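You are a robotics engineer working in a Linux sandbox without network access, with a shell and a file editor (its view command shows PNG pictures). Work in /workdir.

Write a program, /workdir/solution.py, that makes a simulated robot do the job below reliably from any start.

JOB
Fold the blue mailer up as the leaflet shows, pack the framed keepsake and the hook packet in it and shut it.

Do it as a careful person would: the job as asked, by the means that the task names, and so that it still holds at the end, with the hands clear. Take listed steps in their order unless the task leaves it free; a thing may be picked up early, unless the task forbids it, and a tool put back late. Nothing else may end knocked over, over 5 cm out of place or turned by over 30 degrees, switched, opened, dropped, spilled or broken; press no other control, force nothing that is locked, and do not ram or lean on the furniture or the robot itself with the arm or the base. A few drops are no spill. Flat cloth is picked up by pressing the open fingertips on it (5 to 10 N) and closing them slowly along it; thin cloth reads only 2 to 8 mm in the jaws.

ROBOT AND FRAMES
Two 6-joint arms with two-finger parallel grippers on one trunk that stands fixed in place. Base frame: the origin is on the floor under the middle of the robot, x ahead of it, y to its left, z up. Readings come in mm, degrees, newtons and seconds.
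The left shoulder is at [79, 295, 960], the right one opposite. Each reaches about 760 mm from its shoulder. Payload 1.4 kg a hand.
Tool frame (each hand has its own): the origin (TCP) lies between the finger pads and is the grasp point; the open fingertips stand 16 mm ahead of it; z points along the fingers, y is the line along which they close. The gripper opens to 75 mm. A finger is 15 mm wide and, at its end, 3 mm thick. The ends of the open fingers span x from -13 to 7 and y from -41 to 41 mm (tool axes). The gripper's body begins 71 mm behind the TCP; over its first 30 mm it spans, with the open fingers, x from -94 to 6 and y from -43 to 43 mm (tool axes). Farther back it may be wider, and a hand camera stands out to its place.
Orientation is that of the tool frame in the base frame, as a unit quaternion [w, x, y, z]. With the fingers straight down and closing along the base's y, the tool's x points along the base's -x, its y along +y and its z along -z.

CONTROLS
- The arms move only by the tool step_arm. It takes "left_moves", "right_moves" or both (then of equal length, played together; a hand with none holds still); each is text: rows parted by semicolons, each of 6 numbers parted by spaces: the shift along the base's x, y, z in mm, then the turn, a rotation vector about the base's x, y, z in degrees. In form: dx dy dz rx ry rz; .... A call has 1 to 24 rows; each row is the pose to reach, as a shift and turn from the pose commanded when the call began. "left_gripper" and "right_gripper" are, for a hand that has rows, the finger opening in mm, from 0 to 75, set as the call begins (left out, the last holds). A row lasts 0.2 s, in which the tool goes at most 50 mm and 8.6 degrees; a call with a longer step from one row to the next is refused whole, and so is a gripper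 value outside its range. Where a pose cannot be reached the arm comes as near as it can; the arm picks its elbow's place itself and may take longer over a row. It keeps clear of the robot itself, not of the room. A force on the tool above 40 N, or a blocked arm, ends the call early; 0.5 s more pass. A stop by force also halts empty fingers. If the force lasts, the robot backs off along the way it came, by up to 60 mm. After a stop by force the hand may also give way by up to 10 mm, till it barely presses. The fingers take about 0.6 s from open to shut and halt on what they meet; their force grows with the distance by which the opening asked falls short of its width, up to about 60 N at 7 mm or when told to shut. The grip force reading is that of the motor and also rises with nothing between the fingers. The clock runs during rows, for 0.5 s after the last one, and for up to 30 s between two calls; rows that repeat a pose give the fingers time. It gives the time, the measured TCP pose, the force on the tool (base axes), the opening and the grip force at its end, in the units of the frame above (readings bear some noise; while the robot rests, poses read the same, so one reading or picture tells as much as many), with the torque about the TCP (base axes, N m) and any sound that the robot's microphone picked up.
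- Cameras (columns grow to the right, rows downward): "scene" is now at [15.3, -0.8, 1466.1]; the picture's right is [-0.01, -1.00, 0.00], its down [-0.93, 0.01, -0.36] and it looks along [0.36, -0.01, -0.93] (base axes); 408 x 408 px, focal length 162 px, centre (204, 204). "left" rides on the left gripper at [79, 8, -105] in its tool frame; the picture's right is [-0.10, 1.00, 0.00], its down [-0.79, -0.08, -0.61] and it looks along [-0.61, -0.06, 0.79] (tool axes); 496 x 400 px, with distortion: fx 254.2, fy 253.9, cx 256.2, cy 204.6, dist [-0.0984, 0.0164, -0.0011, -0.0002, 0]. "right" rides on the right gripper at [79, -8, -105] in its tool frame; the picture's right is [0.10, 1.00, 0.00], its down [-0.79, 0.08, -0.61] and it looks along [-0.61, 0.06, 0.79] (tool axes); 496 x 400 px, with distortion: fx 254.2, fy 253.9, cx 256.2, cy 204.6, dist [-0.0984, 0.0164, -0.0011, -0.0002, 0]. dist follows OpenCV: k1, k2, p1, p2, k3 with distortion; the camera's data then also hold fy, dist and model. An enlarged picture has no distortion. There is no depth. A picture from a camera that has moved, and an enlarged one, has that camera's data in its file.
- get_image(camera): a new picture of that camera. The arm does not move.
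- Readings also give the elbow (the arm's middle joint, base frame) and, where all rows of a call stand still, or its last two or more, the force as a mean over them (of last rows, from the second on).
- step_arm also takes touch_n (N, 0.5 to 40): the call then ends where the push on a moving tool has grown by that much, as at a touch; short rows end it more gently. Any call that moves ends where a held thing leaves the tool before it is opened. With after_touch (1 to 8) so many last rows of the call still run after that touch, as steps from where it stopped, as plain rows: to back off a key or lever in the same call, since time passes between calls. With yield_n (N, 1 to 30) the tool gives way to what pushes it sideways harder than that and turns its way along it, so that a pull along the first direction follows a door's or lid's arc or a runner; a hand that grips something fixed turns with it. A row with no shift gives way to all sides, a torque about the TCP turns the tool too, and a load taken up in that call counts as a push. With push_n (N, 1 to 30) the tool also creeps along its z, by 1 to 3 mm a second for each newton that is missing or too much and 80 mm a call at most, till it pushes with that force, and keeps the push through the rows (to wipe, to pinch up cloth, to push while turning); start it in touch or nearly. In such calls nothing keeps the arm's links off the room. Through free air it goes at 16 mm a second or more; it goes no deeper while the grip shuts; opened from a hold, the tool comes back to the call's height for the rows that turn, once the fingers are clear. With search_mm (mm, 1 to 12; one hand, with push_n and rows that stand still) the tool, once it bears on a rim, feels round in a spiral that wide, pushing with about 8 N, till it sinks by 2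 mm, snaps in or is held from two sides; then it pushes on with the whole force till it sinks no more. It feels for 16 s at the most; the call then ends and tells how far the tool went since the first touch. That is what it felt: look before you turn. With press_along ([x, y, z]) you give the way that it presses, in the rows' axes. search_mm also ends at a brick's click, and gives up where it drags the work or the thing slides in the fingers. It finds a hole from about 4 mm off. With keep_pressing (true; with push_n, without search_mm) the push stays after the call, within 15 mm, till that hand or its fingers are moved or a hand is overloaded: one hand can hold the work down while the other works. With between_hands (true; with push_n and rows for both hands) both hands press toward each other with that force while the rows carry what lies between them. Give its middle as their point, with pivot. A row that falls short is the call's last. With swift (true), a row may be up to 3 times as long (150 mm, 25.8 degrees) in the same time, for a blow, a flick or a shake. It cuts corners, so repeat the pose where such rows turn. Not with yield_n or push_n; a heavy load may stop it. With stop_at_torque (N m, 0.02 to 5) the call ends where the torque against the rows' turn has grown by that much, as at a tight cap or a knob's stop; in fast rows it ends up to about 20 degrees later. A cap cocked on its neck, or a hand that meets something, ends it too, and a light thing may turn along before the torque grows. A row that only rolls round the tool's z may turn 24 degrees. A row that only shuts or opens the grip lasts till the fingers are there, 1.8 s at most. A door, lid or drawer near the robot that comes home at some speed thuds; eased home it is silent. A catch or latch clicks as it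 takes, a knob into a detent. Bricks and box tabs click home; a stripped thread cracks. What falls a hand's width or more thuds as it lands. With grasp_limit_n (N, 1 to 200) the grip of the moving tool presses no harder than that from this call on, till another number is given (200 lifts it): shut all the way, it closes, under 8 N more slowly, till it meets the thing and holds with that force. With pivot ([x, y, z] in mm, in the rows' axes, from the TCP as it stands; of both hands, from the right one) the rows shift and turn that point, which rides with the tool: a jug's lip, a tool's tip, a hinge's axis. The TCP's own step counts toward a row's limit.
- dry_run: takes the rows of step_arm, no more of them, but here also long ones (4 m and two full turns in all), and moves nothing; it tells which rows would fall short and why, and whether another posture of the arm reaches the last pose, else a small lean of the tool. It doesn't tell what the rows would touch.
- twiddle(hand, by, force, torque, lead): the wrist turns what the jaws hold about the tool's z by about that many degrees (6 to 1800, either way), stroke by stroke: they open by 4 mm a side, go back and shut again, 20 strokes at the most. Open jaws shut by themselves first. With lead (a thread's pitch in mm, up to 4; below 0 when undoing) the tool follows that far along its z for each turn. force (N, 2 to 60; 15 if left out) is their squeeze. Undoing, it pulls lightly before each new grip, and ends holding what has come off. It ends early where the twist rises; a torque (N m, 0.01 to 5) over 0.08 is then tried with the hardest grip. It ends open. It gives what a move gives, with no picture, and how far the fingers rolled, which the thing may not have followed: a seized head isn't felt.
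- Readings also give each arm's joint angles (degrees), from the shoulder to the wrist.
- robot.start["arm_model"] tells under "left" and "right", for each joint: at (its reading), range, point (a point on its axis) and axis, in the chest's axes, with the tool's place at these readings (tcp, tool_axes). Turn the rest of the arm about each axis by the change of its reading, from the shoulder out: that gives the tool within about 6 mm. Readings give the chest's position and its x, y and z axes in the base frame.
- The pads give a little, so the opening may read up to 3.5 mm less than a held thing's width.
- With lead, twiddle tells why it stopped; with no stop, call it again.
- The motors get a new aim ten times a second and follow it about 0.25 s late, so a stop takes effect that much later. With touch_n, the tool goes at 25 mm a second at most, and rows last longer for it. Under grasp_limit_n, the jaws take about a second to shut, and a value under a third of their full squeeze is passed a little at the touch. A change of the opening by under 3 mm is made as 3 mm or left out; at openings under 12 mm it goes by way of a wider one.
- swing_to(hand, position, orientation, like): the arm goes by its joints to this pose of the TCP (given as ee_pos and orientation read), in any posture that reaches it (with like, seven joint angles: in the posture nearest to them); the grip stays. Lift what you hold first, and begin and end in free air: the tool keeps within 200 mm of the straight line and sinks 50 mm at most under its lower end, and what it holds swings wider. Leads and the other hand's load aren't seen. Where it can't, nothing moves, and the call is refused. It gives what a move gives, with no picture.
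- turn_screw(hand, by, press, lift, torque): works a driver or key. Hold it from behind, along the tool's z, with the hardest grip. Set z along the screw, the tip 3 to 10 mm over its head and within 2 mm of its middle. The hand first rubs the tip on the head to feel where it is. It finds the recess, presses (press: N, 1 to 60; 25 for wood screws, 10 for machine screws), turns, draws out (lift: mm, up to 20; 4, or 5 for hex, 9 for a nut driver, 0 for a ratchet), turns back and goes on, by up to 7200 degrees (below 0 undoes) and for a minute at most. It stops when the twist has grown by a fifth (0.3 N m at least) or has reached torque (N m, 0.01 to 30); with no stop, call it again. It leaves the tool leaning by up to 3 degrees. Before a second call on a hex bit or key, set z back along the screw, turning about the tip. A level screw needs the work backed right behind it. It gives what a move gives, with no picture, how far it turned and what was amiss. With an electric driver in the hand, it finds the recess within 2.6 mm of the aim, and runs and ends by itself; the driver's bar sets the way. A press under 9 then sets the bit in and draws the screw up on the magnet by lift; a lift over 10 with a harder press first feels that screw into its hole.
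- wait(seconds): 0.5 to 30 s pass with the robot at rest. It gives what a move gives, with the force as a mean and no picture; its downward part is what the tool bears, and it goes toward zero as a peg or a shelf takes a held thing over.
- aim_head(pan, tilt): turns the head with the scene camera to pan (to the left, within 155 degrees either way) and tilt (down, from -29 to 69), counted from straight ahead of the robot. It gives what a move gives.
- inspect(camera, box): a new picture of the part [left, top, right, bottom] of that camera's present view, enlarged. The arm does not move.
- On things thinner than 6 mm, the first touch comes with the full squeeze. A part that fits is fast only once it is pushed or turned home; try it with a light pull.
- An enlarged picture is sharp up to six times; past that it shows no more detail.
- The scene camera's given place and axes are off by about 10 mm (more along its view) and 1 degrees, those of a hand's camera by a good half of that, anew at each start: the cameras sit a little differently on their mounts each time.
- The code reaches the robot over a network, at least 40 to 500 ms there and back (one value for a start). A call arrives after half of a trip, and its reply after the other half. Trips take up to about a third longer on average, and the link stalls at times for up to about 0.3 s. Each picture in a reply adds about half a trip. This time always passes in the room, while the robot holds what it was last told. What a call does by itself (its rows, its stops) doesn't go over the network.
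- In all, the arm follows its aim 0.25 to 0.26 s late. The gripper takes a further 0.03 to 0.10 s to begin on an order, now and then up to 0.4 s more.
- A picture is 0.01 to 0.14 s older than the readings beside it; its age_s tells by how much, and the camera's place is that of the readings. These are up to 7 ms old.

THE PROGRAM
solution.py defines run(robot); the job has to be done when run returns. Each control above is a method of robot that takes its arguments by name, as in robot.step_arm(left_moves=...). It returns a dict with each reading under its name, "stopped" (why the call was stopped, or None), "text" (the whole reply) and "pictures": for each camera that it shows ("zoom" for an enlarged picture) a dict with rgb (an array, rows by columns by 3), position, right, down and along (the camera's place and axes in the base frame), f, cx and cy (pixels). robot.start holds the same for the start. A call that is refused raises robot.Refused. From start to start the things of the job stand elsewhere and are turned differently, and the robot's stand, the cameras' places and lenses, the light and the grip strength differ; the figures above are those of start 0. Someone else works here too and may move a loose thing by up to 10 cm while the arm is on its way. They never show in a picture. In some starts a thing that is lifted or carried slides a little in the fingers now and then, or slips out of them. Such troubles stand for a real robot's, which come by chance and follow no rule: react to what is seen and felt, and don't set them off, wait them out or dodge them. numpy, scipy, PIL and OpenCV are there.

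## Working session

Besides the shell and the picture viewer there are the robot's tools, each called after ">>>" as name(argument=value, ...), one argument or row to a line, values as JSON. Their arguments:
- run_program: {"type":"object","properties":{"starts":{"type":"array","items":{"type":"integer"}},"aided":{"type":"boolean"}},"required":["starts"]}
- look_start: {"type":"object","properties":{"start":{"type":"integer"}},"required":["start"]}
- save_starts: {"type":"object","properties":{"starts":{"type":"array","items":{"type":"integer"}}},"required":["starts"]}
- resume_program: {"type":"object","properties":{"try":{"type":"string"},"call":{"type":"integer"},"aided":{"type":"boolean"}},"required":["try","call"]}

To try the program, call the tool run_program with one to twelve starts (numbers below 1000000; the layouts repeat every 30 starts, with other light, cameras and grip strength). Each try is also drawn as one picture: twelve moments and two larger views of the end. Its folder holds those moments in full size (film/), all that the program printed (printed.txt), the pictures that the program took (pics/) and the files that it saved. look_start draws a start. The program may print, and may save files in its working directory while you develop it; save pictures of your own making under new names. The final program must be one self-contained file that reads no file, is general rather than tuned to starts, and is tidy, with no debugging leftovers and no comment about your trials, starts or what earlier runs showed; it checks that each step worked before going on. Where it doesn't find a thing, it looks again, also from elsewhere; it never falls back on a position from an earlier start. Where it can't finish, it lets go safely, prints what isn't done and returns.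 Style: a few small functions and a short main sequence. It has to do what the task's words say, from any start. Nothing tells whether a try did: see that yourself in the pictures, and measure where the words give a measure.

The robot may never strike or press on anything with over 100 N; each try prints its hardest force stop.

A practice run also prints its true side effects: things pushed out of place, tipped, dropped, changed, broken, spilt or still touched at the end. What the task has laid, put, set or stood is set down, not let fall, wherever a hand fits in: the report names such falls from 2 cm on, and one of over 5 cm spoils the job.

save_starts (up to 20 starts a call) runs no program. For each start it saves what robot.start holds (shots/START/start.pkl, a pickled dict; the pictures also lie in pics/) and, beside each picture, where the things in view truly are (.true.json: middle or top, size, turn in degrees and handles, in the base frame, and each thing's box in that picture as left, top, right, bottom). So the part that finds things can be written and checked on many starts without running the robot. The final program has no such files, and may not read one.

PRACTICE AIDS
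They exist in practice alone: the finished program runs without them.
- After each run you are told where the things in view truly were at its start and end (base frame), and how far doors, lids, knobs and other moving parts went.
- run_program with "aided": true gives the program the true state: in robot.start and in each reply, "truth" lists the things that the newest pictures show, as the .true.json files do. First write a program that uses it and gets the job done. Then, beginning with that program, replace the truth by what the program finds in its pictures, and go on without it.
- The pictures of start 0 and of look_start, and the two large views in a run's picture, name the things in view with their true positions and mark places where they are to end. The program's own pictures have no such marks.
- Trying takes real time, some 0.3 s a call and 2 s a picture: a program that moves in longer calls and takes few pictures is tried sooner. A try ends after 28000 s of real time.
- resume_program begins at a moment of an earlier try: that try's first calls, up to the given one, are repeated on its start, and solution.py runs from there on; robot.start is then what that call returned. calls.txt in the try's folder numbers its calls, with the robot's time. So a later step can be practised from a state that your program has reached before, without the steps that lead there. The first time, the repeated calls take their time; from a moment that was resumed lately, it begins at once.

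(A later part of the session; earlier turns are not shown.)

```bash
cd /workdir/dev; cat p2.py p3.py p4.py
```

```text
# ---------------------------------------------------------------- the mailer

CARD = 2.8


def mirrored(half):
    """Close an outline given for the left half of the blank."""
    return half + [(u, -v) for u, v in reversed(half)]


def blank_panels():
    """name -> (parent panel, point on the crease, crease axis, outline in the flat blank)."""
    notch = [(-121.5 + 10.5 * cosd(a), 10.5 * sind(a)) for a in (15, 45, 90)]
    corner = [(276.5 + 20 * sind(a), 67 + 20 * cosd(a)) for a in (0, 30, 60, 90)]
    panels = {'floor': (None, (0, 0), (0, 0), mirrored([(-61.5, 103.2), (61.5, 103.2)])),
              'front': ('floor', (-61.5, 0), (0, 1), mirrored(notch + [(-121.5, 100), (-61.5, 100)])),
              'back': ('floor', (61.5, 0), (0, -1), mirrored([(61.5, 100), (122.5, 100)])),
              'lid': ('back', (122.5, 0), (0, -1), mirrored([(122.5, 92), (242.5, 92)])),
              'tuck': ('lid', (242.5, 0), (0, -1), mirrored([(242.5, 87)] + corner))}
    ear = [(64, 100), (64, 152), (68.5, 157), (103.5, 157), (118, 131), (119.5, 100)]
    wing = [(124.5, 92), (126, 101), (134, 114), (147, 126), (175, 143.5), (217, 143.5), (235.5, 92)]
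    paired = {'front ear': ('front', 100, [(-u, v) for u, v in ear]),
              'back ear': ('back', 100, ear),
              'outer': ('floor', 103.2, [(-62, 103.2), (-62, 164.3), (62, 164.3), (62, 103.2)]),
              'rim': ('outer', 164.3, [(-58, 164.3), (-58, 171), (58, 171), (58, 164.3)]),
              'inner': ('rim', 171, [(-58, 171), (-55, 229.8), (55, 229.8), (58, 171)]),
              'wing': ('lid', 92, wing)}
    for side, s in SIDES.items():
        for name, (parent, at, outline) in paired.items():
            parent = f'{side} {parent}' if parent in paired else parent
            panels[f'{side} {name}'] = (parent, (0, s * at), (s, 0), [(u, s * v) for u, v in outline])
    return panels


PANELS = blank_panels()
SLOTS = [[(t * u, s * v) for u, v in ((19, 94.5), (45, 94.5), (45, 99), (19, 99))] for s in (1, -1) for t in (1, -1)]


def panel_frames(box, angles):
    """name -> transform from flat-blank coordinates (z = 0 in the middle of the card) to the base frame."""
    frames = {}
    for name, (parent, at, axis, _) in PANELS.items():
        if parent is None:
            frames[name] = box @ pose(p=(0, 0, CARD / 2))
        else:
            frames[name] = frames[parent] @ about(np.array([*at, 0.0]), (*axis, 0), angles.get(name, 0))
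    return frames


def blank_mask(per_mm, reach=340, yaw=0):
    """The flat blank drawn from above, rows along x and columns along y, the floor panel in the middle."""
    mask = np.zeros((int(2 * reach * per_mm),) * 2, np.uint8)
    for outline, value in [(panel[3], 1) for panel in PANELS.values()] + [(slot, 0) for slot in SLOTS]:
        points = (np.array(outline) @ rot(z=yaw)[:2, :2].T + reach) * per_mm
        cv2.fillPoly(mask, [np.round(points[:, ::-1] * 16).astype(np.int32)], value, shift=4)
    return mask


def outline_field():
    """A function that gives the signed distance of points from the flat blank's outline."""
    mask = blank_mask(4)
    field = ((ndimage.distance_transform_edt(1 - mask) - ndimage.distance_transform_edt(mask)) / 4 + 0.12).astype(np.float32)
    return lambda p: ndimage.map_coordinates(field, (p[:, :2].T + 340) * 4, order=1, mode='nearest', output=float)


# ---------------------------------------------------------------- cameras

class View:
    """A picture with its lens and the camera's pose."""

    def __init__(self, picture):
        self.rgb = picture['rgb']
        self.K = np.array([[picture['f'], 0, picture['cx']], [0, picture.get('fy', picture['f']), picture['cy']], [0, 0, 1]])
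        self.dist = np.array(picture.get('dist', np.zeros(5)), float)
        self.pose = pose(square(np.array([picture['right'], picture['down'], picture['along']]).T), picture['position'])

    def project(self, points, camera=None):
        """Pixel coordinates, with whole numbers at the middle of pixels."""
        p = apply(inv(self.pose if camera is None else camera), points)
        xy = p[..., :2] / np.maximum(p[..., 2:], 5)
        r2 = np.minimum((xy ** 2).sum(-1, keepdims=True), 3)
        xy = xy * (1 + self.dist[0] * r2 + self.dist[1] * r2 ** 2)
        return xy * self.K.diagonal()[:2] + self.K[:2, 2] - 0.5

    def rays(self, pixels):
        """Directions in the camera's own axes, of length one along its view."""
        xy = cv2.undistortPointsIter(np.reshape(np.add(pixels, 0.5), (-1, 1, 2)), self.K, self.dist * [1, 1, 0, 0, 0],
                                     None, None, (3, 30, 1e-9))
        return np.c_[xy.reshape(-1, 2), np.ones(len(xy))]

    def from_above(self, corner, size, per_mm, z):
        """The picture laid onto a level plane, rows along x and columns along y."""
        x, y = np.meshgrid(*(corner[i] + np.arange(int(size[i] * per_mm)) / per_mm for i in (0, 1)), indexing='ij')
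        pixels = self.project(np.dstack([x, y, np.full_like(x, z)])).astype(np.float32)
        return cv2.remap(self.rgb, pixels, None, cv2.INTER_LINEAR)


def on_plane(camera, rays, z):
    """Where rays meet the level plane at z, and how far that is along the view."""
    directions = rays @ camera[:3, :3].T
    depth = (z - camera[2, 3]) / np.minimum(directions[:, 2], -0.05)
    return camera[:3, 3] + depth[:, None] * directions, depth


def head_view(rig, around=None, radius=200):
    """A picture of the scene camera, enlarged round a point if one is given."""
    if around is None:
        rig.head_view = rig.call('get_image', camera='scene')['pictures']['scene']
        view = View(rig.head_view)
    else:
        whole = View(rig.head_view)
        half = np.clip(whole.K[0, 0] * radius / apply(inv(whole.pose), around)[2], 34, 200)
        x, y = np.clip(whole.project(around), half, whole.rgb.shape[0] - half)
        box = [int(round(c)) for c in (x - half, y - half, x + half, y + half)]
        view = View(rig.call('inspect', camera='scene', box=box)['pictures']['zoom'])
    view.pose = view.pose @ rig.head_fix
    return view


def hand_view(rig, side):
    """A picture of a hand's camera, posed by the calibrated arm."""
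    arm = rig.arms[side]
    view = View(rig.call('get_image', camera=side)['pictures'][side])
    view.q, view.seat = arm.q, inv(read_pose(rig.reading, side)) @ view.pose
    view.pose = arm.true() @ view.seat @ arm.mount
    return view


def blue_mask(rgb):
    smooth = cv2.GaussianBlur(rgb.astype(np.float32), (0, 0), 0.7)
    red, blue = smooth[..., 0], smooth[..., 2]
    return ((blue - red) / (blue + red + 10) > 0.22).astype(np.uint8)


def blank_edge(view):
    """Rays to the border of the largest blue patch, where it meets something lighter."""
    smooth = cv2.GaussianBlur(view.rgb.astype(np.float32), (0, 0), 0.7)
    count, labels, stats, _ = cv2.connectedComponentsWithStats(blue_mask(view.rgb))
    if count < 2:
        return np.zeros((0, 3))
    patch = (labels == 1 + np.argmax(stats[1:, 4])).astype(np.uint8)
    points = np.vstack([c[:, 0] for c in cv2.findContours(patch, cv2.RETR_LIST, cv2.CHAIN_APPROX_NONE)[0]])[::3]
    soft = cv2.GaussianBlur(patch.astype(np.float32), (0, 0), 2)
    normals = -np.dstack([cv2.Sobel(soft, -1, 1, 0), cv2.Sobel(soft, -1, 0, 1)])[points[:, 1], points[:, 0]]
    strength = np.linalg.norm(normals, axis=1)
    keep = (strength > 0.9) & (points > 6).all(1) & (points < np.array(patch.shape[::-1]) - 7).all(1)
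    if not keep.any():
        return np.zeros((0, 3))
    points, normals = points[keep], normals[keep] / strength[keep, None]
    steps = np.arange(-5, 6.01, 0.25)
    across = cv2.remap(smooth, (points[:, None] + steps[:, None] * normals[:, None]).astype(np.float32), None, cv2.INTER_LINEAR)
    blueness = across[..., 2] - across[..., 0]
    first = np.argmax(blueness < 0.5 * blueness[:, :4].mean(1, keepdims=True), axis=1)
    keep = (first > 4) & (across[:, -1, 0] > 1.8 * across[:, 0, 0])
    if not keep.any():
        return np.zeros((0, 3))
    return view.rays((points + (steps[first] - 0.125)[:, None] * normals)[keep])


def find_blank(rig):
    """Rough pose of the flat blank from the whole scene picture, or None."""
    corner, per_mm = np.array([-200, -800]), 0.2
    blue = blue_mask(head_view(rig).from_above(corner, (1400, 1700), per_mm, TABLE)).astype(np.float32)
    best = (0.7, None)
    for yaw in range(-180, 180, 3):
        mask = blank_mask(per_mm, yaw=yaw)
        ring = cv2.dilate(mask, np.ones((7, 7), np.uint8)) - mask
        _, score, _, (column, row) = cv2.minMaxLoc(cv2.matchTemplate(blue, mask - ring.astype(np.float32), cv2.TM_CCORR))
        if score / mask.sum() > best[0]:
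            best = (score / mask.sum(), (*(corner + 340 + np.array([row, column]) / per_mm), yaw))
    return best[1]


def finger_points(views):
    """Rays to the two open fingertips, which stay dark in all of a hand's pictures, with their places on the tool."""
    light = np.max([view.rgb.max(2) for view in views], axis=0).astype(np.float32)
    found = []
    for point in ((6.9, -38.6, 16), (6.9, 38.6, 16)):
        x, y = np.round(views[0].project(point, views[0].seat)).astype(int) - 35
        window = cv2.resize(light[y:y + 70, x:x + 70], None, fx=4, fy=4, interpolation=cv2.INTER_CUBIC)
        level = (np.percentile(window, 3) + np.percentile(window[:40], 30)) / 2
        _, labels, stats, _ = cv2.connectedComponentsWithStats((window < level).astype(np.uint8))
        finger = 1 + np.argmax(stats[1:, 4])
        top = stats[finger, 1]
        if 2 < top < 250:
            column = np.nonzero(labels[top + 8] == finger)[0].mean() + 0.5
            found.append((views[0].rays([x + column / 4 - 0.5, y + top / 4 - 0.5])[0], np.array(point)))
    return found


# ---------------------------------------------------------------- calibration

def park(rig, *sides):
    """Swing arms out of the scene camera's way."""
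    rig.swing(**{side: np.array([-40.0, 10, 105, 60, 90, -20]) for side in sides or SIDES})


def viewing_joints(arm, box, count=9):
    """Postures that show the blank to the hand's camera from well-spread directions, in a short order."""
    s, rng, found = SIDES[arm.side], np.random.default_rng(0), []
    for _ in range(1500):
        q = rng.uniform([-10, 5, 30, -40, 50, -70], [65, 75, 135, 70, 130, 100])
        T = arm.true(q)
        camera, along = apply(inv(box) @ T, (79, 0, -105)), (inv(box) @ T)[:3, :3] @ (-0.61, 0, 0.79)
        spot = camera - along * camera[2] / min(along[2], -0.01)
        if (820 < T[2, 3] < 910 and T[2, 2] < -0.5 and along[2] < -0.45 and 150 < camera[2] < 290 and s * T[1, 3] > -120
                and apply(inv(box), T[:3, 3])[0] < 190 and abs(spot[0] - 60) < 150 and abs(spot[1]) < 170):
            found.append(q)
    if len(found) < count:
        raise GiveUp(f'the {arm.side} hand cannot get a view of the mailer')
    found, chosen = np.array(found), [found[0]]
    while len(chosen) < count:
        chosen.append(found[np.argmax(np.min([np.linalg.norm((found - q) * [2, 2, 1, 1, 1.5, 0.7], axis=1) for q in chosen], 0))])
    order = [arm.q]
    while chosen:
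        order.append(chosen.pop(int(np.argmin([np.abs(q - order[-1]).max() for q in chosen]))))
    return order[1:]


def fit_calibration(rig, place, hand_views, scene_view):
    """Fit joint offsets, camera mounts and the blank's pose to the blank's outline.  Returns the share that fits."""
    distance = outline_field()
    edges = {view: blank_edge(view) for view in [scene_view] + sum(hand_views.values(), [])}
    bent = {view: view.q + rig.arms[side].sag(view.q) for side, views in hand_views.items() for view in views}
    fingers = {side: finger_points(views) for side, views in hand_views.items()}
    arm_spread = [1.0, 2, 2, 2.5, 2.5, 2.5] + [6, 6, 9, 0.6, 0.6, 0.6] + [1.5, 1.5, 0.7, 0.4, 0.4]
    spread = np.array([30, 30, 3] + [10, 10, 20, 1, 1, 1] + arm_spread * 2)

    def unpack(x):
        for arm, part in zip(rig.arms.values(), x[9:].reshape(2, -1)):
            arm.offset, arm.mount = part[:6], nudge(part[6:12])
            arm.stand = pose(p=part[12:15]) @ about(arm.points[0], (*part[15:], 0), 1)
        rig.box, rig.head_fix = flat_pose(*(place + x[:3])), nudge(x[3:9])

    def misfit(view, camera):
        points, depth = on_plane(inv(rig.box) @ camera, edges[view], CARD)
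        return distance(points) / depth * view.K[0, 0]

    def residuals(x):
        unpack(x)
        parts = [misfit(scene_view, scene_view.pose @ rig.head_fix)]
        for side, views in hand_views.items():
            arm = rig.arms[side]
            parts += [misfit(v, arm.stand @ arm.chain(bent[v] + arm.offset)[0] @ v.seat @ arm.mount) for v in views]
            for ray, point in fingers[side]:
                seen = apply(inv(views[0].seat @ arm.mount), point)
                parts.append(np.tile(254 * (seen / seen[2] - ray)[:2], 25))
        return np.concatenate(parts + [np.tile(x / spread, 9)])

    x = np.zeros(len(spread))
    for scale in (20, 6, 2, 1):
        fit = least_squares(residuals, x, loss='cauchy', f_scale=scale, x_scale=spread, max_nfev=12)
        x = fit.x
    unpack(x)
    return np.mean(np.abs(fit.fun) < 2)


def calibrate(rig):
    """Find the blank and, with it as the pattern, learn where the hands and cameras truly are."""
    for arm in rig.arms.values():
        arm.command = arm.goal = read_pose(rig.reading, arm.side)
    rig.move(grip={'left': 75, 'right': 75})
    park(rig)
    for pan, tilt in ((5, 62), (25, 55), (-20, 55), (5, 62)):
        rig.call('aim_head', pan=pan, tilt=tilt)
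        rig.head_fix = np.eye(4)
        place = find_blank(rig)
        if place is None:
            continue
        box, views = flat_pose(*place), {}
        for side, arm in rig.arms.items():
            views[side] = []
            for q in viewing_joints(arm, box):
                rig.swing(**{side: q})
                rig.call('wait', seconds=0.5)
                views[side].append(hand_view(rig, side))
            park(rig, side)
        if fit_calibration(rig, np.array(place), views, head_view(rig, apply(box, (80, 0, 0)), 300)) > 0.8:
            return
    raise GiveUp('the flat mailer was not found')


# ---------------------------------------------------------------- tracking the mailer

def cut_edges(name):
    """For each side of a panel's outline, whether it is a cut edge (brown) rather than a crease."""
    outline = np.array(PANELS[name][3], float)
    ends = np.stack([outline, np.roll(outline, -1, 0)])
    creases = [(at, axis) for other, (parent, at, axis, _) in PANELS.items() if parent and name in (other, parent)]
    return ~np.any([(np.abs((ends - at) @ (-axis[1], axis[0])) < 0.1).all(0) for at, axis in creases], axis=0)


CUTS = {name: cut_edges(name) for name in PANELS}


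def draw_mailer(view, box, angles):
    """What the view would show of the mailer: 1 on its blue faces, 0 on its cut edges and around it."""
    canvas, drawn = np.zeros(2 * np.array(view.rgb.shape[:2]), np.uint8), []
    for name, frame in panel_frames(box, angles).items():
        outline = np.array(PANELS[name][3], float)
        up = np.sign((view.pose[:3, 3] - frame[:3, 3]) @ frame[:3, 2]) * CARD / 2
        corners = apply(frame, [np.c_[outline, np.full(len(outline), z)] for z in (up, -up)])
        drawn.append((corners[..., 2].mean(), name, np.round((view.project(corners) * 2 + 0.5) * 8).astype(np.int32)))
    for _, name, (near, far) in sorted(drawn, key=lambda item: item[0]):
        sides = np.stack([near, np.roll(near, -1, 0), np.roll(far, -1, 0), far], axis=1)
        for side, cut in zip(sides, CUTS[name]):
            cv2.fillConvexPoly(canvas, side, 0 if cut else 255, shift=3)
        cv2.fillPoly(canvas, [near], 255, shift=3)
    return cv2.resize(canvas, view.rgb.shape[1::-1], interpolation=cv2.INTER_AREA).astype(np.float32) / 255


def arm_mask(rig, view):
    """1 where an arm may be in the view."""
    def block(low, high):
        return np.array(np.meshgrid(*zip(low, high))).reshape(3, -1).T

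    mask, ball = np.zeros(view.rgb.shape[:2], np.uint8), np.vstack([np.eye(3), -np.eye(3), block((-0.6,) * 3, (0.6,) * 3)])
    for arm in rig.arms.values():
        T, joints, wide = arm.true(), arm.chain(arm.q)[1], arm.opening / 2
        parts = [np.vstack([joints[a] + 66 * ball, joints[b] + 66 * ball]) for a, b in ((1, 2), (2, 3), (3, 5))]
        parts += [apply(T, np.vstack(blocks)) for blocks in (
            [block((-14, -wide - 7, 19), (11, wide + 7, 19)), block((-98, -wide - 32, -60), (12, wide + 32, -60))],
            [block((-102, -max(52, wide + 32), -60), (16, max(52, wide + 32), -125)), (-44, 0, -200) + 45 * ball],
            [(87, 0, -115) + 36 * ball, (-20, 0, -150) + 20 * ball])]
        for part in parts:
            cv2.fillConvexPoly(mask, cv2.convexHull(np.round(view.project(part)).astype(np.int32)), 1)
    return mask


def blueness(view):
    """From 0 on the table to 1 on the mailer, whatever the light's colour."""
    smooth = cv2.GaussianBlur(view.rgb.astype(np.float32), (0, 0), 0.6)
    ratio = (smooth[..., 2] - smooth[..., 0]) / (smooth[..., 2] + smooth[..., 0] + 10)
    light = smooth[..., 1] > np.percentile(smooth[..., 1], 70)
    table, card = np.median(ratio[light]), np.percentile(ratio, 95)
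    return np.clip((ratio - table) / max(card - table, 0.3) * 2 - 0.25, 0, 1)


def fit_mailer(view, hidden, box, angles, free):
    """Fit the mailer's place and the free creases (name -> lowest and highest angle) to a view.

    Returns its pose, the angles, and the share of its picture that is left unexplained.
    """
    seen = blueness(view)
    patches = cv2.morphologyEx((seen > 0.5).astype(np.uint8), cv2.MORPH_CLOSE, np.ones((7, 7)))
    holes = cv2.dilate((ndimage.binary_fill_holes(patches) > patches).astype(np.uint8), np.ones((3, 3)))
    known = (1 - (hidden | holes)).astype(np.float32)
    limits = np.array([(-150, 150), (-150, 150), (-90, 90), *free.values()], float).T
    steps = np.r_[1, 1, 0.5, np.full(len(free), 1.5)]
    guess = x = np.clip([0, 0, 0] + [angles.get(name, 0) for name in free], *limits)

    def state(x):
        return box @ pose(rot(z=x[2]), (*x[:2], 0)), {**angles, **dict(zip(free, x[3:]))}

    def error(x, blur):
        every = max(2, int(blur))
        return cv2.GaussianBlur((draw_mailer(view, *state(x)) - seen) * known, (0, 0), blur)[::every, ::every].ravel()

    def refine(x, blur, count):
        for _ in range(4):
            now = error(x, blur)
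            J = np.array([error(x + d, blur) - error(x - d, blur) for d in np.diag(steps)[:count]]) / 2
            weighted, stay = J / (1 + (now / 0.6) ** 2), np.where(np.arange(count) < 3, 1e-4, 0.02 / blur ** 2)
            change = np.linalg.solve(weighted @ J.T + np.diag(stay), -weighted @ now - stay * ((x - guess) / steps)[:count])
            x = np.clip(x + np.r_[np.clip(change, -12, 12), np.zeros(len(x) - count)] * steps, *limits)
            if np.abs(change).max() < 0.2:
                break
        return x

    def scan(x):
        for i in range(3, len(x)):
            tries = [np.r_[x[:i], angle, x[i + 1:]] for angle in np.r_[x[i], np.arange(*limits[:, i], 3)]]
            x = min(tries, key=lambda y: (error(y, 1.5) ** 2).sum() + 0.01 * abs(y[i] - guess[i]))
        return x

    x = refine(refine(x, 10, 3), 4, 3)
    for blur in (3, 1.2):
        x = refine(scan(x), blur, len(x))
    drawn = draw_mailer(view, *state(x))
    near = cv2.dilate(drawn, np.ones((41, 41))) * known
    wrong = cv2.morphologyEx((np.abs(drawn - seen) * near > 0.6).astype(np.uint8), cv2.MORPH_OPEN, np.ones((5, 5)))
    return *state(x), wrong.sum() / max((drawn * known).sum(), 1)
```

```bash
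cd /workdir/dev; cat p5.py p6.py p7.py
```

```text
# ---------------------------------------------------------------- basic moves

CORNER = np.array([5.0, 0.0, 16.0])   # the fingertips' foremost corner when the hand leans toward its camera


def hand(yaw=0.0, roll=0.0, pitch=0.0):
    """Fingers down, then leaned back by pitch and to the right by roll, then turned by yaw."""
    return rot(z=yaw) @ rot(x=roll) @ rot(y=-pitch) @ DOWN


def tool(rig, place, R, point=TIP):
    """The tool pose with one of its points at a place in the mailer's frame."""
    return rig.box @ pose(R, np.asarray(place, float) - R @ point)


def raised(T, height):
    return pose(p=(0, 0, height)) @ T


def hold_down(rig, side, place, R, force=30, opening=30):
    """Press the fingertips on the mailer and leave them there."""
    on = tool(rig, (*place, CARD), R, CORNER)
    rig.move(grip={side: opening}, pace=40, grasp_limit_n=200, **{side: [raised(on, 120), raised(on, 12)]})
    rig.settle(side, within=2)
    rig.move(push={side: (0, 0, -4)}, pace=6, **{side: on})
    rig.move(push={side: (0, 0, -force)}, rows=4, **{side: on})


def let_up(rig, side, height=120):
    """Take the pressure off, then lift the hand."""
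    goal = rig.arms[side].goal
    rig.move(rows=3, **{side: goal})
    rig.move(pace=30, **{side: [raised(goal, 10), raised(goal, height)]})


# ---------------------------------------------------------------- working on a crease

APEX = 5.0   # tool x of the fingertips' foremost corner


class Crease:
    """A hand at work on one crease.  Places are (out, up): along the unfolded flap and off its inner face."""

    def __init__(self, rig, side, name, along, length, flip=False):
        self.rig, self.side, self.arm, self.name = rig, side, rig.arms[side], name
        self.parent, at, axis, _ = PANELS[name]
        self.length, self.sign = length, -1 if flip else 1
        self.local = pose(np.array([(*axis, 0), (-axis[1], axis[0], 0), (0, 0, 1)], float).T, (*(at + along * np.abs(axis)), 0))

    def frame(self, **angles):
        return panel_frames(self.rig.box, {**self.rig.angles, **angles})[self.parent] @ self.local

    def tool(self, place, tilt, pitch, finger=0.0, **angles):
        """The tool pose with a point between the fingertips, `finger` mm toward the outer one, at a place.

        Tilt leans the hand over the parent panel, pitch leans it toward its camera.
        """
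        R = rot(x=tilt) @ rot(z=90 - 90 * self.sign) @ rot(y=-pitch) @ DOWN
        return self.frame(**angles) @ pose(R, (0, *place) - R @ (APEX, self.sign * finger, 16))

    def pressing(self, force, opening=0.0):
        """Force and moment for pressing the inner fingertip on the table."""
        force = np.array([0, 0, -force])
        return {self.side: np.r_[force, np.cross(-self.frame()[:3, 1] * opening / 2, force)]}

    def move(self, way, opening=None, **options):
        return self.rig.move(grip=None if opening is None else {self.side: opening}, **{self.side: way}, **options)

    def prise(self, pitch, press, squeeze, tilts):
        """Lever a flat flap up by its edge with one finger, while the other presses beside the crease."""
        wide = min(self.length + 14, 74)
        foot = np.array([self.length + 6 - wide, CARD / 2])

        def at(tilt, opening, height=0.0):
            return self.tool(foot + (0, height), tilt, pitch, -opening / 2)

        self.move([at(-2.5, wide, 110), at(-2.5, wide, 8)], wide, pace=40)
        self.rig.settle(self.side)
        self.move(at(-2.5, wide, -1), push=self.pressing(4), pace=4)
        self.move(at(-2.5, wide), push=self.pressing(press), rows=4)
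        self.move(at(-2.5, wide - 6), 0, push=self.pressing(press), grasp_limit_n=squeeze, hold=5)
        for tilt in tilts:
            if self.arm.opening < self.length - 15:
                break
            self.move(at(tilt, self.arm.opening), push=self.pressing(press, self.arm.opening), hold=12 * (tilt == tilts[-1]))
        held = self.arm.opening > self.length - 15
        self.move(at(tilt, wide), wide, push=self.pressing(8, wide), grasp_limit_n=200, hold=1)
        self.move(at(tilt, wide, 12))
        return held

    def edge(self, angle, short=0.0):
        return (self.length - short) * np.array([cosd(angle), sind(angle)])

    def take(self, rest, tilt, pitch, depth, grip):
        """Close the fingers on a flap that stands `rest` degrees open, which turns it into line with them."""
        def at(angle, opening):
            return self.tool(self.edge(angle) - depth * np.array([-sind(tilt), cosd(tilt)]), tilt, pitch, opening / 2)

        wide = min(74, depth / np.tan(np.radians(rest - tilt)) + 20)
        outside = self.tool(self.edge(rest) + (8, 0) - depth * np.array([-sind(tilt), cosd(tilt)]), tilt, pitch, wide / 2)
        self.move([self.tool(self.edge(rest) + (25, 25), tilt, pitch, wide / 2), outside], wide, pace=25)
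        for opening in (45, 30, 18, 10):
            if opening < wide - 12:
                self.move(at(tilt + np.degrees(np.arctan2(depth, opening - CARD)), opening), opening, push=self.pressing(3), rows=2)
        self.move(at(tilt + 90, CARD), 0, push=self.pressing(3), grasp_limit_n=grip, hold=4)

# ---------------------------------------------------------------- folding

READY = np.array([0, 60, 90, 50, 90, 0.0])
OTHER = {'left': 'right', 'right': 'left'}


def aside(rig, side):
    """A tool pose well clear of the mailer, beside it."""
    s = SIDES[side]
    return tool(rig, (-10, 240 * s, 170), hand(0, -s * 25, 15))


def come(rig, *sides):
    """Swing hands to their places beside the mailer."""
    rig.swing(**{side: rig.arms[side].joints_for(aside(rig, side), READY) for side in sides})


def hold_floor(rig, side):
    come(rig, side)
    hold_down(rig, side, (-14, 42 * SIDES[side]), hand(-22 * SIDES[side], -6 * SIDES[side], 26), 25, 0)


def stand_back(rig, side):
    let_up(rig, side)
    rig.move(pace=40, **{side: aside(rig, side)})


def push_ear(rig, side, wall, peak):
    """Sweep an ear round with the shut fingers, far enough past square that it stays square."""
    s, t, name = SIDES[side], 1 if wall == 'back' else -1, f'{side} {wall} ear'
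    postures = {'front': [(-80, -22, 33), (-80, -14, 45), (-80, 8, 46), (-80, 17, 44)],
                'back': [(-8, 45, 6), (0, 48, 22), (0, 45, 36), (0, 33, 40)]}[wall]

    def at(angle, behind=4, outward=0, up=0):
        height = np.interp(angle, [0, 75, 145], [12, 31, 13])
        place = apply(panel_frames(np.eye(4), {**rig.angles, name: angle})[name], (t * (61.5 + height), s * 144, -behind))
        yaw, roll, pitch = (np.interp(angle, [0, 45, 90, 140], column) for column in zip(*postures))
        return tool(rig, place + (0, s * outward, up), hand(s * yaw, -s * roll, pitch))

    first = min(rig.angles.get(name, 0), 70) - 8
    come(rig, side)
    rig.move(grip={side: 0}, pace=40, **{side: at(first, 22, 70, 80)})
    rig.move(**{side: [at(first, 22, 50, 15), at(first, 18)]})
    load = panel_frames(rig.box, {**rig.angles, name: peak})[name][:3, 2]
    rig.move(pace=10, push={side: 1.3 * load}, **{side: [at(a) for a in np.linspace(first, peak, 9)]})
    rig.call('wait', seconds=8); show(rig, 'held', side)
    rig.move(**{side: [at(a) for a in (115, 85, 60)] + [at(60, 15, 40, 80)]})


def grab_front(rig):
    """Pinch the standing front wall with the left hand."""
    crease = Crease(rig, 'left', 'front', 38, 60, flip=True)
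    angle = rig.angles['front']
    grasp = crease.tool(crease.edge(angle, 22), angle - 90, 15)
    come(rig, 'left')
    crease.move([raised(grasp, 90), raised(grasp, 32)], 36, pace=40, grasp_limit_n=200)
    rig.settle('left', within=2)
    crease.move(grasp, pace=12)
    crease.move(grasp, 0, hold=3)
    return inv(rig.box) @ grasp


def let_go_front(rig):
    rig.move(grip={'left': 30}, hold=2)
    rig.move(left=[raised(rig.arms['left'].goal, 90), aside(rig, 'left')], pace=30)


def rolled(rig, edge, angle):
    """The mailer's pose when it is tipped sideways about the line v = edge."""
    return rig.box @ about(np.array([0, edge, 0.0]), (-np.sign(edge), 0, 0), angle)


def jaws(rig, side, place, lean, finger=0.0, u=-6, pitch=22):
    """The tool pose, leaning outward, with a point between the fingertips at a place (outward, up) beside the floor."""
    s = SIDES[side]
    return tool(rig, (u, s * place[0], place[1]), hand(0, -s * lean, pitch), TIP + (0, s * finger, 0))


def square_wall(rig, side, wall):
    """Nudge a wall that has sagged outward back upright."""
    s, t = SIDES[side], 1 if wall == 'back' else -1
    R = {'front': hand(-75 * s, 30 * s, 35), 'back': hand(8 * s, -62 * s, -10)}[wall]

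    def at(out, v=86, z=42):
        return tool(rig, (t * (63 + out), s * v, z), R, CORNER if wall == 'back' else TIP)

    come(rig, side)
    rig.move(grip={side: 0}, pace=30, **{side: [at(25, 200, 110), at(30, 130, 60), at(28)]})
    rig.move(pace=8, push={side: -t * rig.box[:3, 0]}, hold=2, **{side: at(1 if wall == 'back' else -3)}); show(rig, 'nudged', side)
    rig.move(pace=30, **{side: [at(25), at(28, 130, 60), at(25, 200, 110)]})


def on_chain(outer, bend, reach=48):
    """A point (outward, up) on the outside of the inner wall, with the outer wall and both top creases at these angles."""
    legs = ((61.1, outer), (6.7, outer + bend), (reach, outer + 2 * bend), (-2, outer + 2 * bend + 90))
    return np.array([103.2, CARD / 2]) + sum(length * np.array([cosd(a), sind(a)]) for length, a in legs)


def roll_side(rig, side):
    """Raise an outer wall, roll the inner wall over the ears and squeeze until its tabs are in their slots."""
    def go(way, opening=None, **options):
        rig.move(grip=None if opening is None else {side: opening}, **{side: way}, **options)

    come(rig, side)
    go(jaws(rig, side, (262, 70), 45), 0, pace=40, grasp_limit_n=200)
    go([jaws(rig, side, (250, 22), 45), jaws(rig, side, (217, 18), 45)])
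    go([jaws(rig, side, on_chain(a, bend), 45 + a / 5, -2) for a, bend in ((22, 0), (36, 2), (50, 4), (62, 8), (72, 14))], pace=12)
    for opening in (20, 40, 62):
        go(jaws(rig, side, on_chain(72, 14), 60, -opening / 2 - 2), opening, rows=2)
    for outer, bend, height in ((80, 24, 50), (85, 35, 48), (88, 47, 46), (90, 58, 40), (90, 70, 29)):
        lower = np.array([105 + height * cosd(outer), height])
        out, down = lower - on_chain(outer, bend)
        opening = np.hypot(out, down)
        go(jaws(rig, side, lower, np.degrees(np.arctan2(-down, out)), opening / 2), opening, pace=10, rows=3)
    go(jaws(rig, side, (105, 22), 0, 13), 26, pace=10, rows=3, push={side: (0, 0, -3)})
    before, astride = rig.clicks, jaws(rig, side, (100, 25), 0)
    for squeeze in (12, 16, 20):
        go(astride, 0, hold=6, grasp_limit_n=45)
        go(astride, 14, hold=3, grasp_limit_n=200)
        go(astride, 0, hold=6, grasp_limit_n=squeeze)
        for force in (8, 14, 19, 24):
            if rig.clicks < before + 2:
                go(raised(astride, -4), push={side: (0, 0, -force)}, hold=2)
        go(astride, 20, rows=3, grasp_limit_n=200)
        if rig.clicks >= before + 2:
            break
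    go([jaws(rig, side, (100, 85), 0), aside(rig, side)])
    return rig.clicks >= before + 2
```

```bash
cd /workdir/dev; cat p8.py; cat p9.py 2>/dev/null; cat dev.py; cat mk.sh last.sh lib.py
```

```text
# ---------------------------------------------------------------- packing

GOODS = {'framed keepsake': {'size': (88, 58), 'slot': (4, 32)}, 'hook packet': {'size': (70, 44), 'slot': (2, -39)}}
PICK_PITCH = 27


def reach_cost(arm, T):
    """How badly a pose suits an arm: what it would miss by, and how near the wrist is to its limits."""
    q = arm.joints_for(T, READY)
    return 10 * sum(gap(arm.true(q), T)) - min(np.minimum(q - arm.low, arm.high - q)[3:].min(), 40)


def grasp_pose(rig, place, bottom):
    """The right hand's pose for taking a thing across its width; place is x, y and the direction of its length."""
    poses = [pose(R, (*place[:2], bottom + 6) - R @ TIP) for yaw in (0, 180) for R in [hand(place[2] + yaw, 0, PICK_PITCH)]]
    return min(poses, key=lambda T: sum(reach_cost(rig.arms['right'], raised(T, h)) for h in (0, 100)))


def put_in(rig, name, place, bottom):
    arm, width = rig.arms['right'], GOODS[name]['size'][1]
    grasp = grasp_pose(rig, place, bottom)
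    rig.move(grip={'right': 75}, grasp_limit_n=200)
    rig.swing(right=arm.joints_for(raised(grasp, 110), READY))
    rig.move(right=raised(grasp, 32))
    rig.settle('right')
    rig.move(right=grasp, pace=10, hold=1)
    rig.move(grip={'right': 0}, grasp_limit_n=18, hold=6); show(rig, 'gripped', 'right')
    R = hand(0, 0, PICK_PITCH)
    down = tool(rig, (*GOODS[name]['slot'], CARD + 6), R)
    rig.move(right=raised(grasp, 95), carrying=True)
    rig.swing(right=arm.joints_for(tool(rig, (-15, -210, 105), R), READY), pace=5)
    rig.move(right=[tool(rig, (-8, GOODS[name]['slot'][1], 100), R), raised(down, 70), raised(down, 20)], carrying=True)
    rig.settle('right', within=2)
    rig.move(right=raised(down, -2), pace=6, hold=1, carrying=True); show(rig, 'down', 'right')
    rig.move(grip={'right': width + 9}, grasp_limit_n=200, hold=2)
    rig.move(right=[raised(down, 30), tool(rig, (-12, GOODS[name]['slot'][1], 100), R), aside(rig, 'right')])


# ---------------------------------------------------------------- shutting

def on_panel(rig, name, point, **angles):
    """A point of the flat blank, where it now is in the mailer's frame."""
    return apply(panel_frames(np.eye(4), {**rig.angles, **angles})[name], point)


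def fold_wing(rig, side, peak=155):
    """While the other hand pinches the lid, sweep a wing round with one finger and squeeze it toward the lid."""
    s, other = SIDES[side], OTHER[side]
    pinch = tool(rig, on_panel(rig, 'lid', (229, -s * 25, 0)), hand(90 * s, 0, 20))
    beside = pose(p=rig.box[:3, 1] * -s * 150) @ raised(pinch, 25)
    rig.move(grip={other: 60, side: 50}, grasp_limit_n=200)
    rig.swing(**{other: rig.arms[other].joints_for(beside, READY)})
    rig.move(**{other: [raised(pinch, 25), pinch]})
    rig.settle(other, within=2)
    rig.move(grip={other: 0}, hold=3)

    def at(angle, opening, outward=0):
        place = on_panel(rig, f'{side} wing', (192, s * 134, -CARD / 2), **{f'{side} wing': angle})
        return tool(rig, place + (0, s * outward, 0), hand(-90 * s, 0, 62), (-8, s * opening / 2, 16))

    def clear(outward):
        return at(-35, 50, outward)

    rig.swing(**{side: rig.arms[side].joints_for(raised(clear(90), 30), READY)})
    rig.move(**{side: clear(8)})
    rig.move(pace=10, push={side: -s * 1.5 * rig.box[:3, 1]}, **{side: [at(a, 50) for a in (0, 25, 50, 75, 100)]})
    for angle in (120, 135, peak):
        opening = 42 * sind(angle) + CARD
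        rig.move(grip={side: opening}, pace=10, rows=2, push={side: -s * 1.5 * rig.box[:3, 1]}, **{side: at(angle, opening)})
    rig.call('wait', seconds=10); show(rig, 'held', side, other)
    rig.move(grip={side: 62}, **{side: [at(120, 62), at(80, 66)]})
    rig.move(**{side: at(80, 66, 90)})
    rig.move(grip={other: 50}, hold=2)
    rig.move(**{other: [raised(pinch, 25), beside]})


def hold_rim(rig):
    """Pin the mailer by the top of its right wall."""
    on_rim = tool(rig, (-12, -100, 64), hand(0, 30, 22))
    come(rig, 'right')
    rig.move(right=[raised(on_rim, 60), raised(on_rim, 10)], grip={'right': 0, 'left': 0}, grasp_limit_n=200)
    rig.settle('right')
    rig.move(right=on_rim, pace=5, push={'right': (0, 0, -4)})
    rig.move(right=on_rim, push={'right': (0, 0, -9)})


def crease_tuck(rig, peak=110):
    """Pinch the tuck flap and bend it over until its crease keeps a set."""
    def at(lid, tuck, out=0):
        along = np.array([cosd(50), sind(50), 0])
        R = np.array([np.cross((0, 0, 1), along), (0, 0, -1), -along]).T
        return panel_frames(rig.box, {**rig.angles, 'lid': lid, 'tuck': tuck})['tuck'] @ pose(R, (272, 15, 0) + out * along)

    def load(lid, tuck):
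        return {'left': np.r_[rig.box[:3, :3] @ ((tuck - lid) / 38, 0, -3), -rig.box[:3, 1] * 3.5 * tuck]}

    lid, tuck = rig.angles.get('lid', 0), rig.angles.get('tuck', 0)
    rig.move(grip={'left': 60}, grasp_limit_n=200)
    rig.swing(left=rig.arms['left'].joints_for(pose(p=rig.box[:3, 1] * 80) @ at(lid, tuck, 70), READY))
    rig.move(left=[at(lid, tuck, 60), at(lid, tuck)])
    rig.settle('left', within=2)
    rig.move(grip={'left': 0}, hold=3)
    for stage in ((0, 35), (-5, 70), (-14, 96), (-21, peak)):
        rig.move(left=at(*stage), push=load(*stage), pace=12)
    rig.call('wait', seconds=10); show(rig, 'held', 'left', 'right')
    rig.move(left=[at(-8, 92), at(8, 70)])
    rig.move(grip={'left': 45}, hold=2)
    rig.move(left=at(8, 70, 70))


def shut_lid(rig):
    """Straddle the tuck crease: one finger bends the flap in behind the front wall while the other lowers the lid."""
    def inward(angle):
        return rig.box[:3, :3] @ (-cosd(angle), 0, -sind(angle))

    def at(tip, lean, finger):
        return tool(rig, tip, rot(y=-lean) @ hand(-90, 0, 15), CORNER + (0, finger, 0))

    def straddle(lid, tuck, near=29):
        tip = on_panel(rig, 'tuck', (242.5 + near, 5, -CARD / 2), lid=lid, tuck=tuck)
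        far = -(near + 1) * cosd(tuck) + np.sqrt(wide ** 2 - ((near + 1) * sind(tuck)) ** 2) - 2
        across = on_panel(rig, 'lid', (242.5 - far, 5, -CARD / 2), lid=lid) - tip
        lean = np.degrees(np.arctan2(across[2], across[0]))
        on_tuck, moment = 3.5 * (tuck - rest) / near, 2.2 * lid + 60
        moment -= on_tuck * (near + 120 * cosd(tuck))
        lower = inward(lid) / (120 - far) if lean > -8 else inward(lid + tuck - 90) / (120 * sind(tuck))
        return at(tip, max(lean, -5), -wide / 2), on_tuck * inward(lid + tuck) + moment * lower

    def press(lid, opening, lean, force):
        return at(on_panel(rig, 'lid', (186, 5, -CARD / 2), lid=lid), lean, opening / 2), force * inward(lid)

    rest, wide = rig.angles['tuck'], 56
    over = raised(straddle(rig.angles['lid'], rest)[0], 10)
    rig.move(left=[pose(p=rig.box[:3, :3] @ (-60, 60, 45)) @ over, raised(over, 20), over], grip={'left': wide})
    stages = ((14, 72), (26, 85), (36, 98), (44, 109), (51, 114), (58, 115), (64, 114), (70, 111), (75, 108), (76, 107))
    rig.force_through('left', [straddle(*stage) for stage in stages], pace=8)
    for lid, opening, lean in ((78, 63, 10), (82, 75, 2)):
        T, force = press(lid, opening, lean, 6)
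        rig.move(left=T, grip={'left': opening}, push={'left': force}, pace=8)
    rig.force_through('left', [press(88, 75, 0, 7), press(92, 75, -2, 10), press(94, 75, -2, 14)], most=3, pace=6)
    rig.call('wait', seconds=15); show(rig, 'pressed', 'left')
    let_up(rig, 'left', 80)

# ======== development aids
import pickle, sys, time, os
np.set_printoptions(precision=1, suppress=True, linewidth=170)
class Tee:
    def __init__(s): s.f = open('out.txt', 'w')
    def write(s, x): s.f.write(x); s.f.flush()
    def flush(s): pass
NAMES = {'front wall': 'front', 'back wall': 'back', 'lid': 'lid', 'tuck flap': 'tuck'}
for _s in SIDES:
    NAMES.update({f'{_s} {a}': f'{_s} {b}' for a, b in (('front ear', 'front ear'), ('back ear', 'back ear'), ('outer wall', 'outer'), ('wall top', 'rim'), ('inner wall', 'inner'), ('lid wing', 'wing'))})
SHORT = {n: {'front': 'F', 'back': 'B', 'lid': 'L', 'tuck': 'T'}.get(n) or ''.join(w[0] for w in n.split()) for n in NAMES.values()}
class Dev:
    shown = {}; trace = (); states = {}; head = None
    n = 0; true = {}; truebox = None; things = {}; log = []; fresh = set(); views = []
_call = Rig.call
def dcall(self, name, **kw):
    r = _call(self, name, **kw); Dev.n += 1
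    if r.get('sound') or r.get('sounds'): print('   SOUND', Dev.n, r.get('sound') or r.get('sounds'))
    if r.get('stopped'): print('   STOP', Dev.n, r['stopped'])
    elif name == 'step_arm':
        extra = [l for l in r['text'].split('\n') if l and not l.startswith(('t:', 'left_', 'right_', 'chest', 'head pan', 'left joints allow', 'right joints allow', 'stops so far'))]
        if extra: print('   NOTE', Dev.n, ' | '.join(extra)[:250])
    if r.get('truth'):
        Dev.fresh = set(); A = []; Q = []
        for t in r['truth']:
            n = t['name'].replace('blue mailer ', ''); Dev.things[n] = t
            if n in NAMES:
                Dev.true[NAMES[n]] = t['now']; Dev.fresh.add(NAMES[n])
        m = Dev.things.get('blue mailer')
        if m: Dev.truebox = flat_pose(*m['centre'][:2], m['yaw'] + 90)
    Dev.log.append((Dev.n, name, kw, {k: v for k, v in r.items() if k != 'pictures'}, {s: (a.q.copy(), a.command.copy(), a.goal.copy()) for s, a in self.arms.items()}))
    Dev.states[Dev.n] = pickle.dumps(({k: v for k, v in self.__dict__.items() if k not in ('robot', 'arms', 'reading', 'head_view')}, {s: a.__dict__ for s, a in self.arms.items()}, Dev.n, Dev.true, Dev.things))
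    Dev.head = self.head_view
    return r
Rig.call = dcall
def place_of(T): return np.r_[T[:2, 3], np.degrees(np.arctan2(T[1, 0], T[0, 0]))]
def show(rig, tag='', *sides):
    m = Dev.things.get('blue mailer')
    s = '#%d %s | ' % (Dev.n, tag)
    if m:
        d = place_of(inv(rig.box) @ Dev.truebox @ getattr(rig, 'gauge', np.eye(4)))
        if np.abs(d).max() > 1.5: s += 'd(%d %d %d) ' % tuple(np.round(d))
        if m['tilt'] or m['centre'][2] > 742: s += 'tilt %d z %d ' % (m['tilt'], m['centre'][2] - 741)
        s += ' '.join('%s=%d%s' % (SHORT[n], round(a), '' if n in Dev.fresh else '?') for n in PANELS for a in [Dev.true.get(n, 0)] if abs(a - Dev.shown.get(n, 0)) >= 1.5 or (tag == '' and abs(a) >= 1.5))
        Dev.shown.update({n: a for n, a in Dev.true.items() if abs(a - Dev.shown.get(n, 0)) >= 1.5})
    for h in sides:
        a = rig.arms[h]; Bi = inv(rig.box)
        s += ' | %s %s e%s F%s o%.0f' % (h[0], apply(Bi @ a.true(), TIP), apply(Bi @ a.true(), TIP) - apply(Bi @ a.goal, TIP), np.round(Bi[:3, :3] @ rig.reading[h + '_ft_force']).astype(int), a.opening)
        if np.abs(a.push[:3]).max() > .5: s += ' p%s' % np.round(Bi[:3, :3] @ a.push[:3]).astype(int)
    print(s)
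def snap(rig, name, cam='scene', at=(30, 0, 30), radius=190):
    v = head_view(rig, apply(rig.box, at), radius) if cam == 'scene' else hand_view(rig, cam)
    cv2.imwrite(name + '.png', v.rgb[:, :, ::-1])
    pickle.dump((v.__dict__, rig.box, dict(Dev.true), Dev.truebox, {s: (a.true(), a.opening, a.q) for s, a in rig.arms.items()}), open(name + '.pkl', 'wb'))
    return v
def checkpoint(rig, name):
    rig.call('wait', seconds=0.5)
    st = {k: v for k, v in rig.__dict__.items() if k not in ('robot', 'arms', 'reading')}
    pickle.dump((st, {s: a.__dict__ for s, a in rig.arms.items()}, Dev.n, Dev.true, Dev.things), open(f'ck_{name}.pkl', 'wb'))
    print('== checkpoint', name, 'call', Dev.n, 't', rig.reading['t'])
def restore(robot, path, call=None):
    if call is None: st, arms, Dev.n, Dev.true, Dev.things = pickle.load(open('/workdir/runs/' + path, 'rb'))
    else:
        Dev.states, head = pickle.load(open('/workdir/runs/' + path + '/states.pkl', 'rb')); Dev.states = {k: v for k, v in Dev.states.items() if k <= call}
        st, arms, Dev.n, Dev.true, Dev.things = pickle.loads(Dev.states[call]); st['head_view'] = head
    rig = Rig.__new__(Rig); rig.clicks = 0; rig.__dict__.update(st); rig.robot = robot; rig.reading = robot.start; rig.arms = {}
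    for s, d in arms.items():
        a = Arm.__new__(Arm); a.__dict__.update(d); rig.arms[s] = a; a.__dict__.setdefault('surplus', np.zeros(6))
    m = Dev.things.get('blue mailer')
    if m: Dev.truebox = flat_pose(*m['centre'][:2], m['yaw'] + 90)
    return rig
def run(robot):
    sys.stdout = Tee(); t = time.time()
    try: main(robot)
    except Exception:
        import traceback; traceback.print_exc(file=sys.stdout)
    finally:
        pickle.dump(Dev.log, open('log.pkl', 'wb')); pickle.dump((Dev.states, Dev.head), open('states.pkl', 'wb')); print('real %.0f s' % (time.time() - t))
_move = Rig.move
def dmove(self, *a, **kw):
    r = _move(self, *a, **kw)
    if Dev.trace: show(self, '.', *Dev.trace)
    return r
Rig.move = dmove
def sync(rig):
    if not hasattr(rig, 'gauge'): rig.gauge = inv(Dev.truebox) @ rig.box
    rig.box = Dev.truebox @ rig.gauge
    rig.angles.update({n: a for n, a in Dev.true.items()})
#!/bin/bash
cd /workdir/dev; cat p[0-9].py dev.py "$@" > ../solution.py; python3 -m py_compile ../solution.py
#!/bin/bash
# print out.txt of the newest run(s)
cd /workdir/runs; n=$(ls -d * | tail -1 | cut -d_ -f1); for d in ${n}_*; do echo "--- $d"; cat $d/out.txt; done; ln -sfn /workdir/runs/$(ls -d * | tail -1) /workdir/dev/last
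import glob
exec(''.join(open(f).read() for f in sorted(glob.glob('/workdir/dev/p[0-9].py')))+open('/workdir/dev/dev.py').read())
def start(s): return pickle.load(open(f'/workdir/shots/{s%30}/start.pkl','rb'))
```

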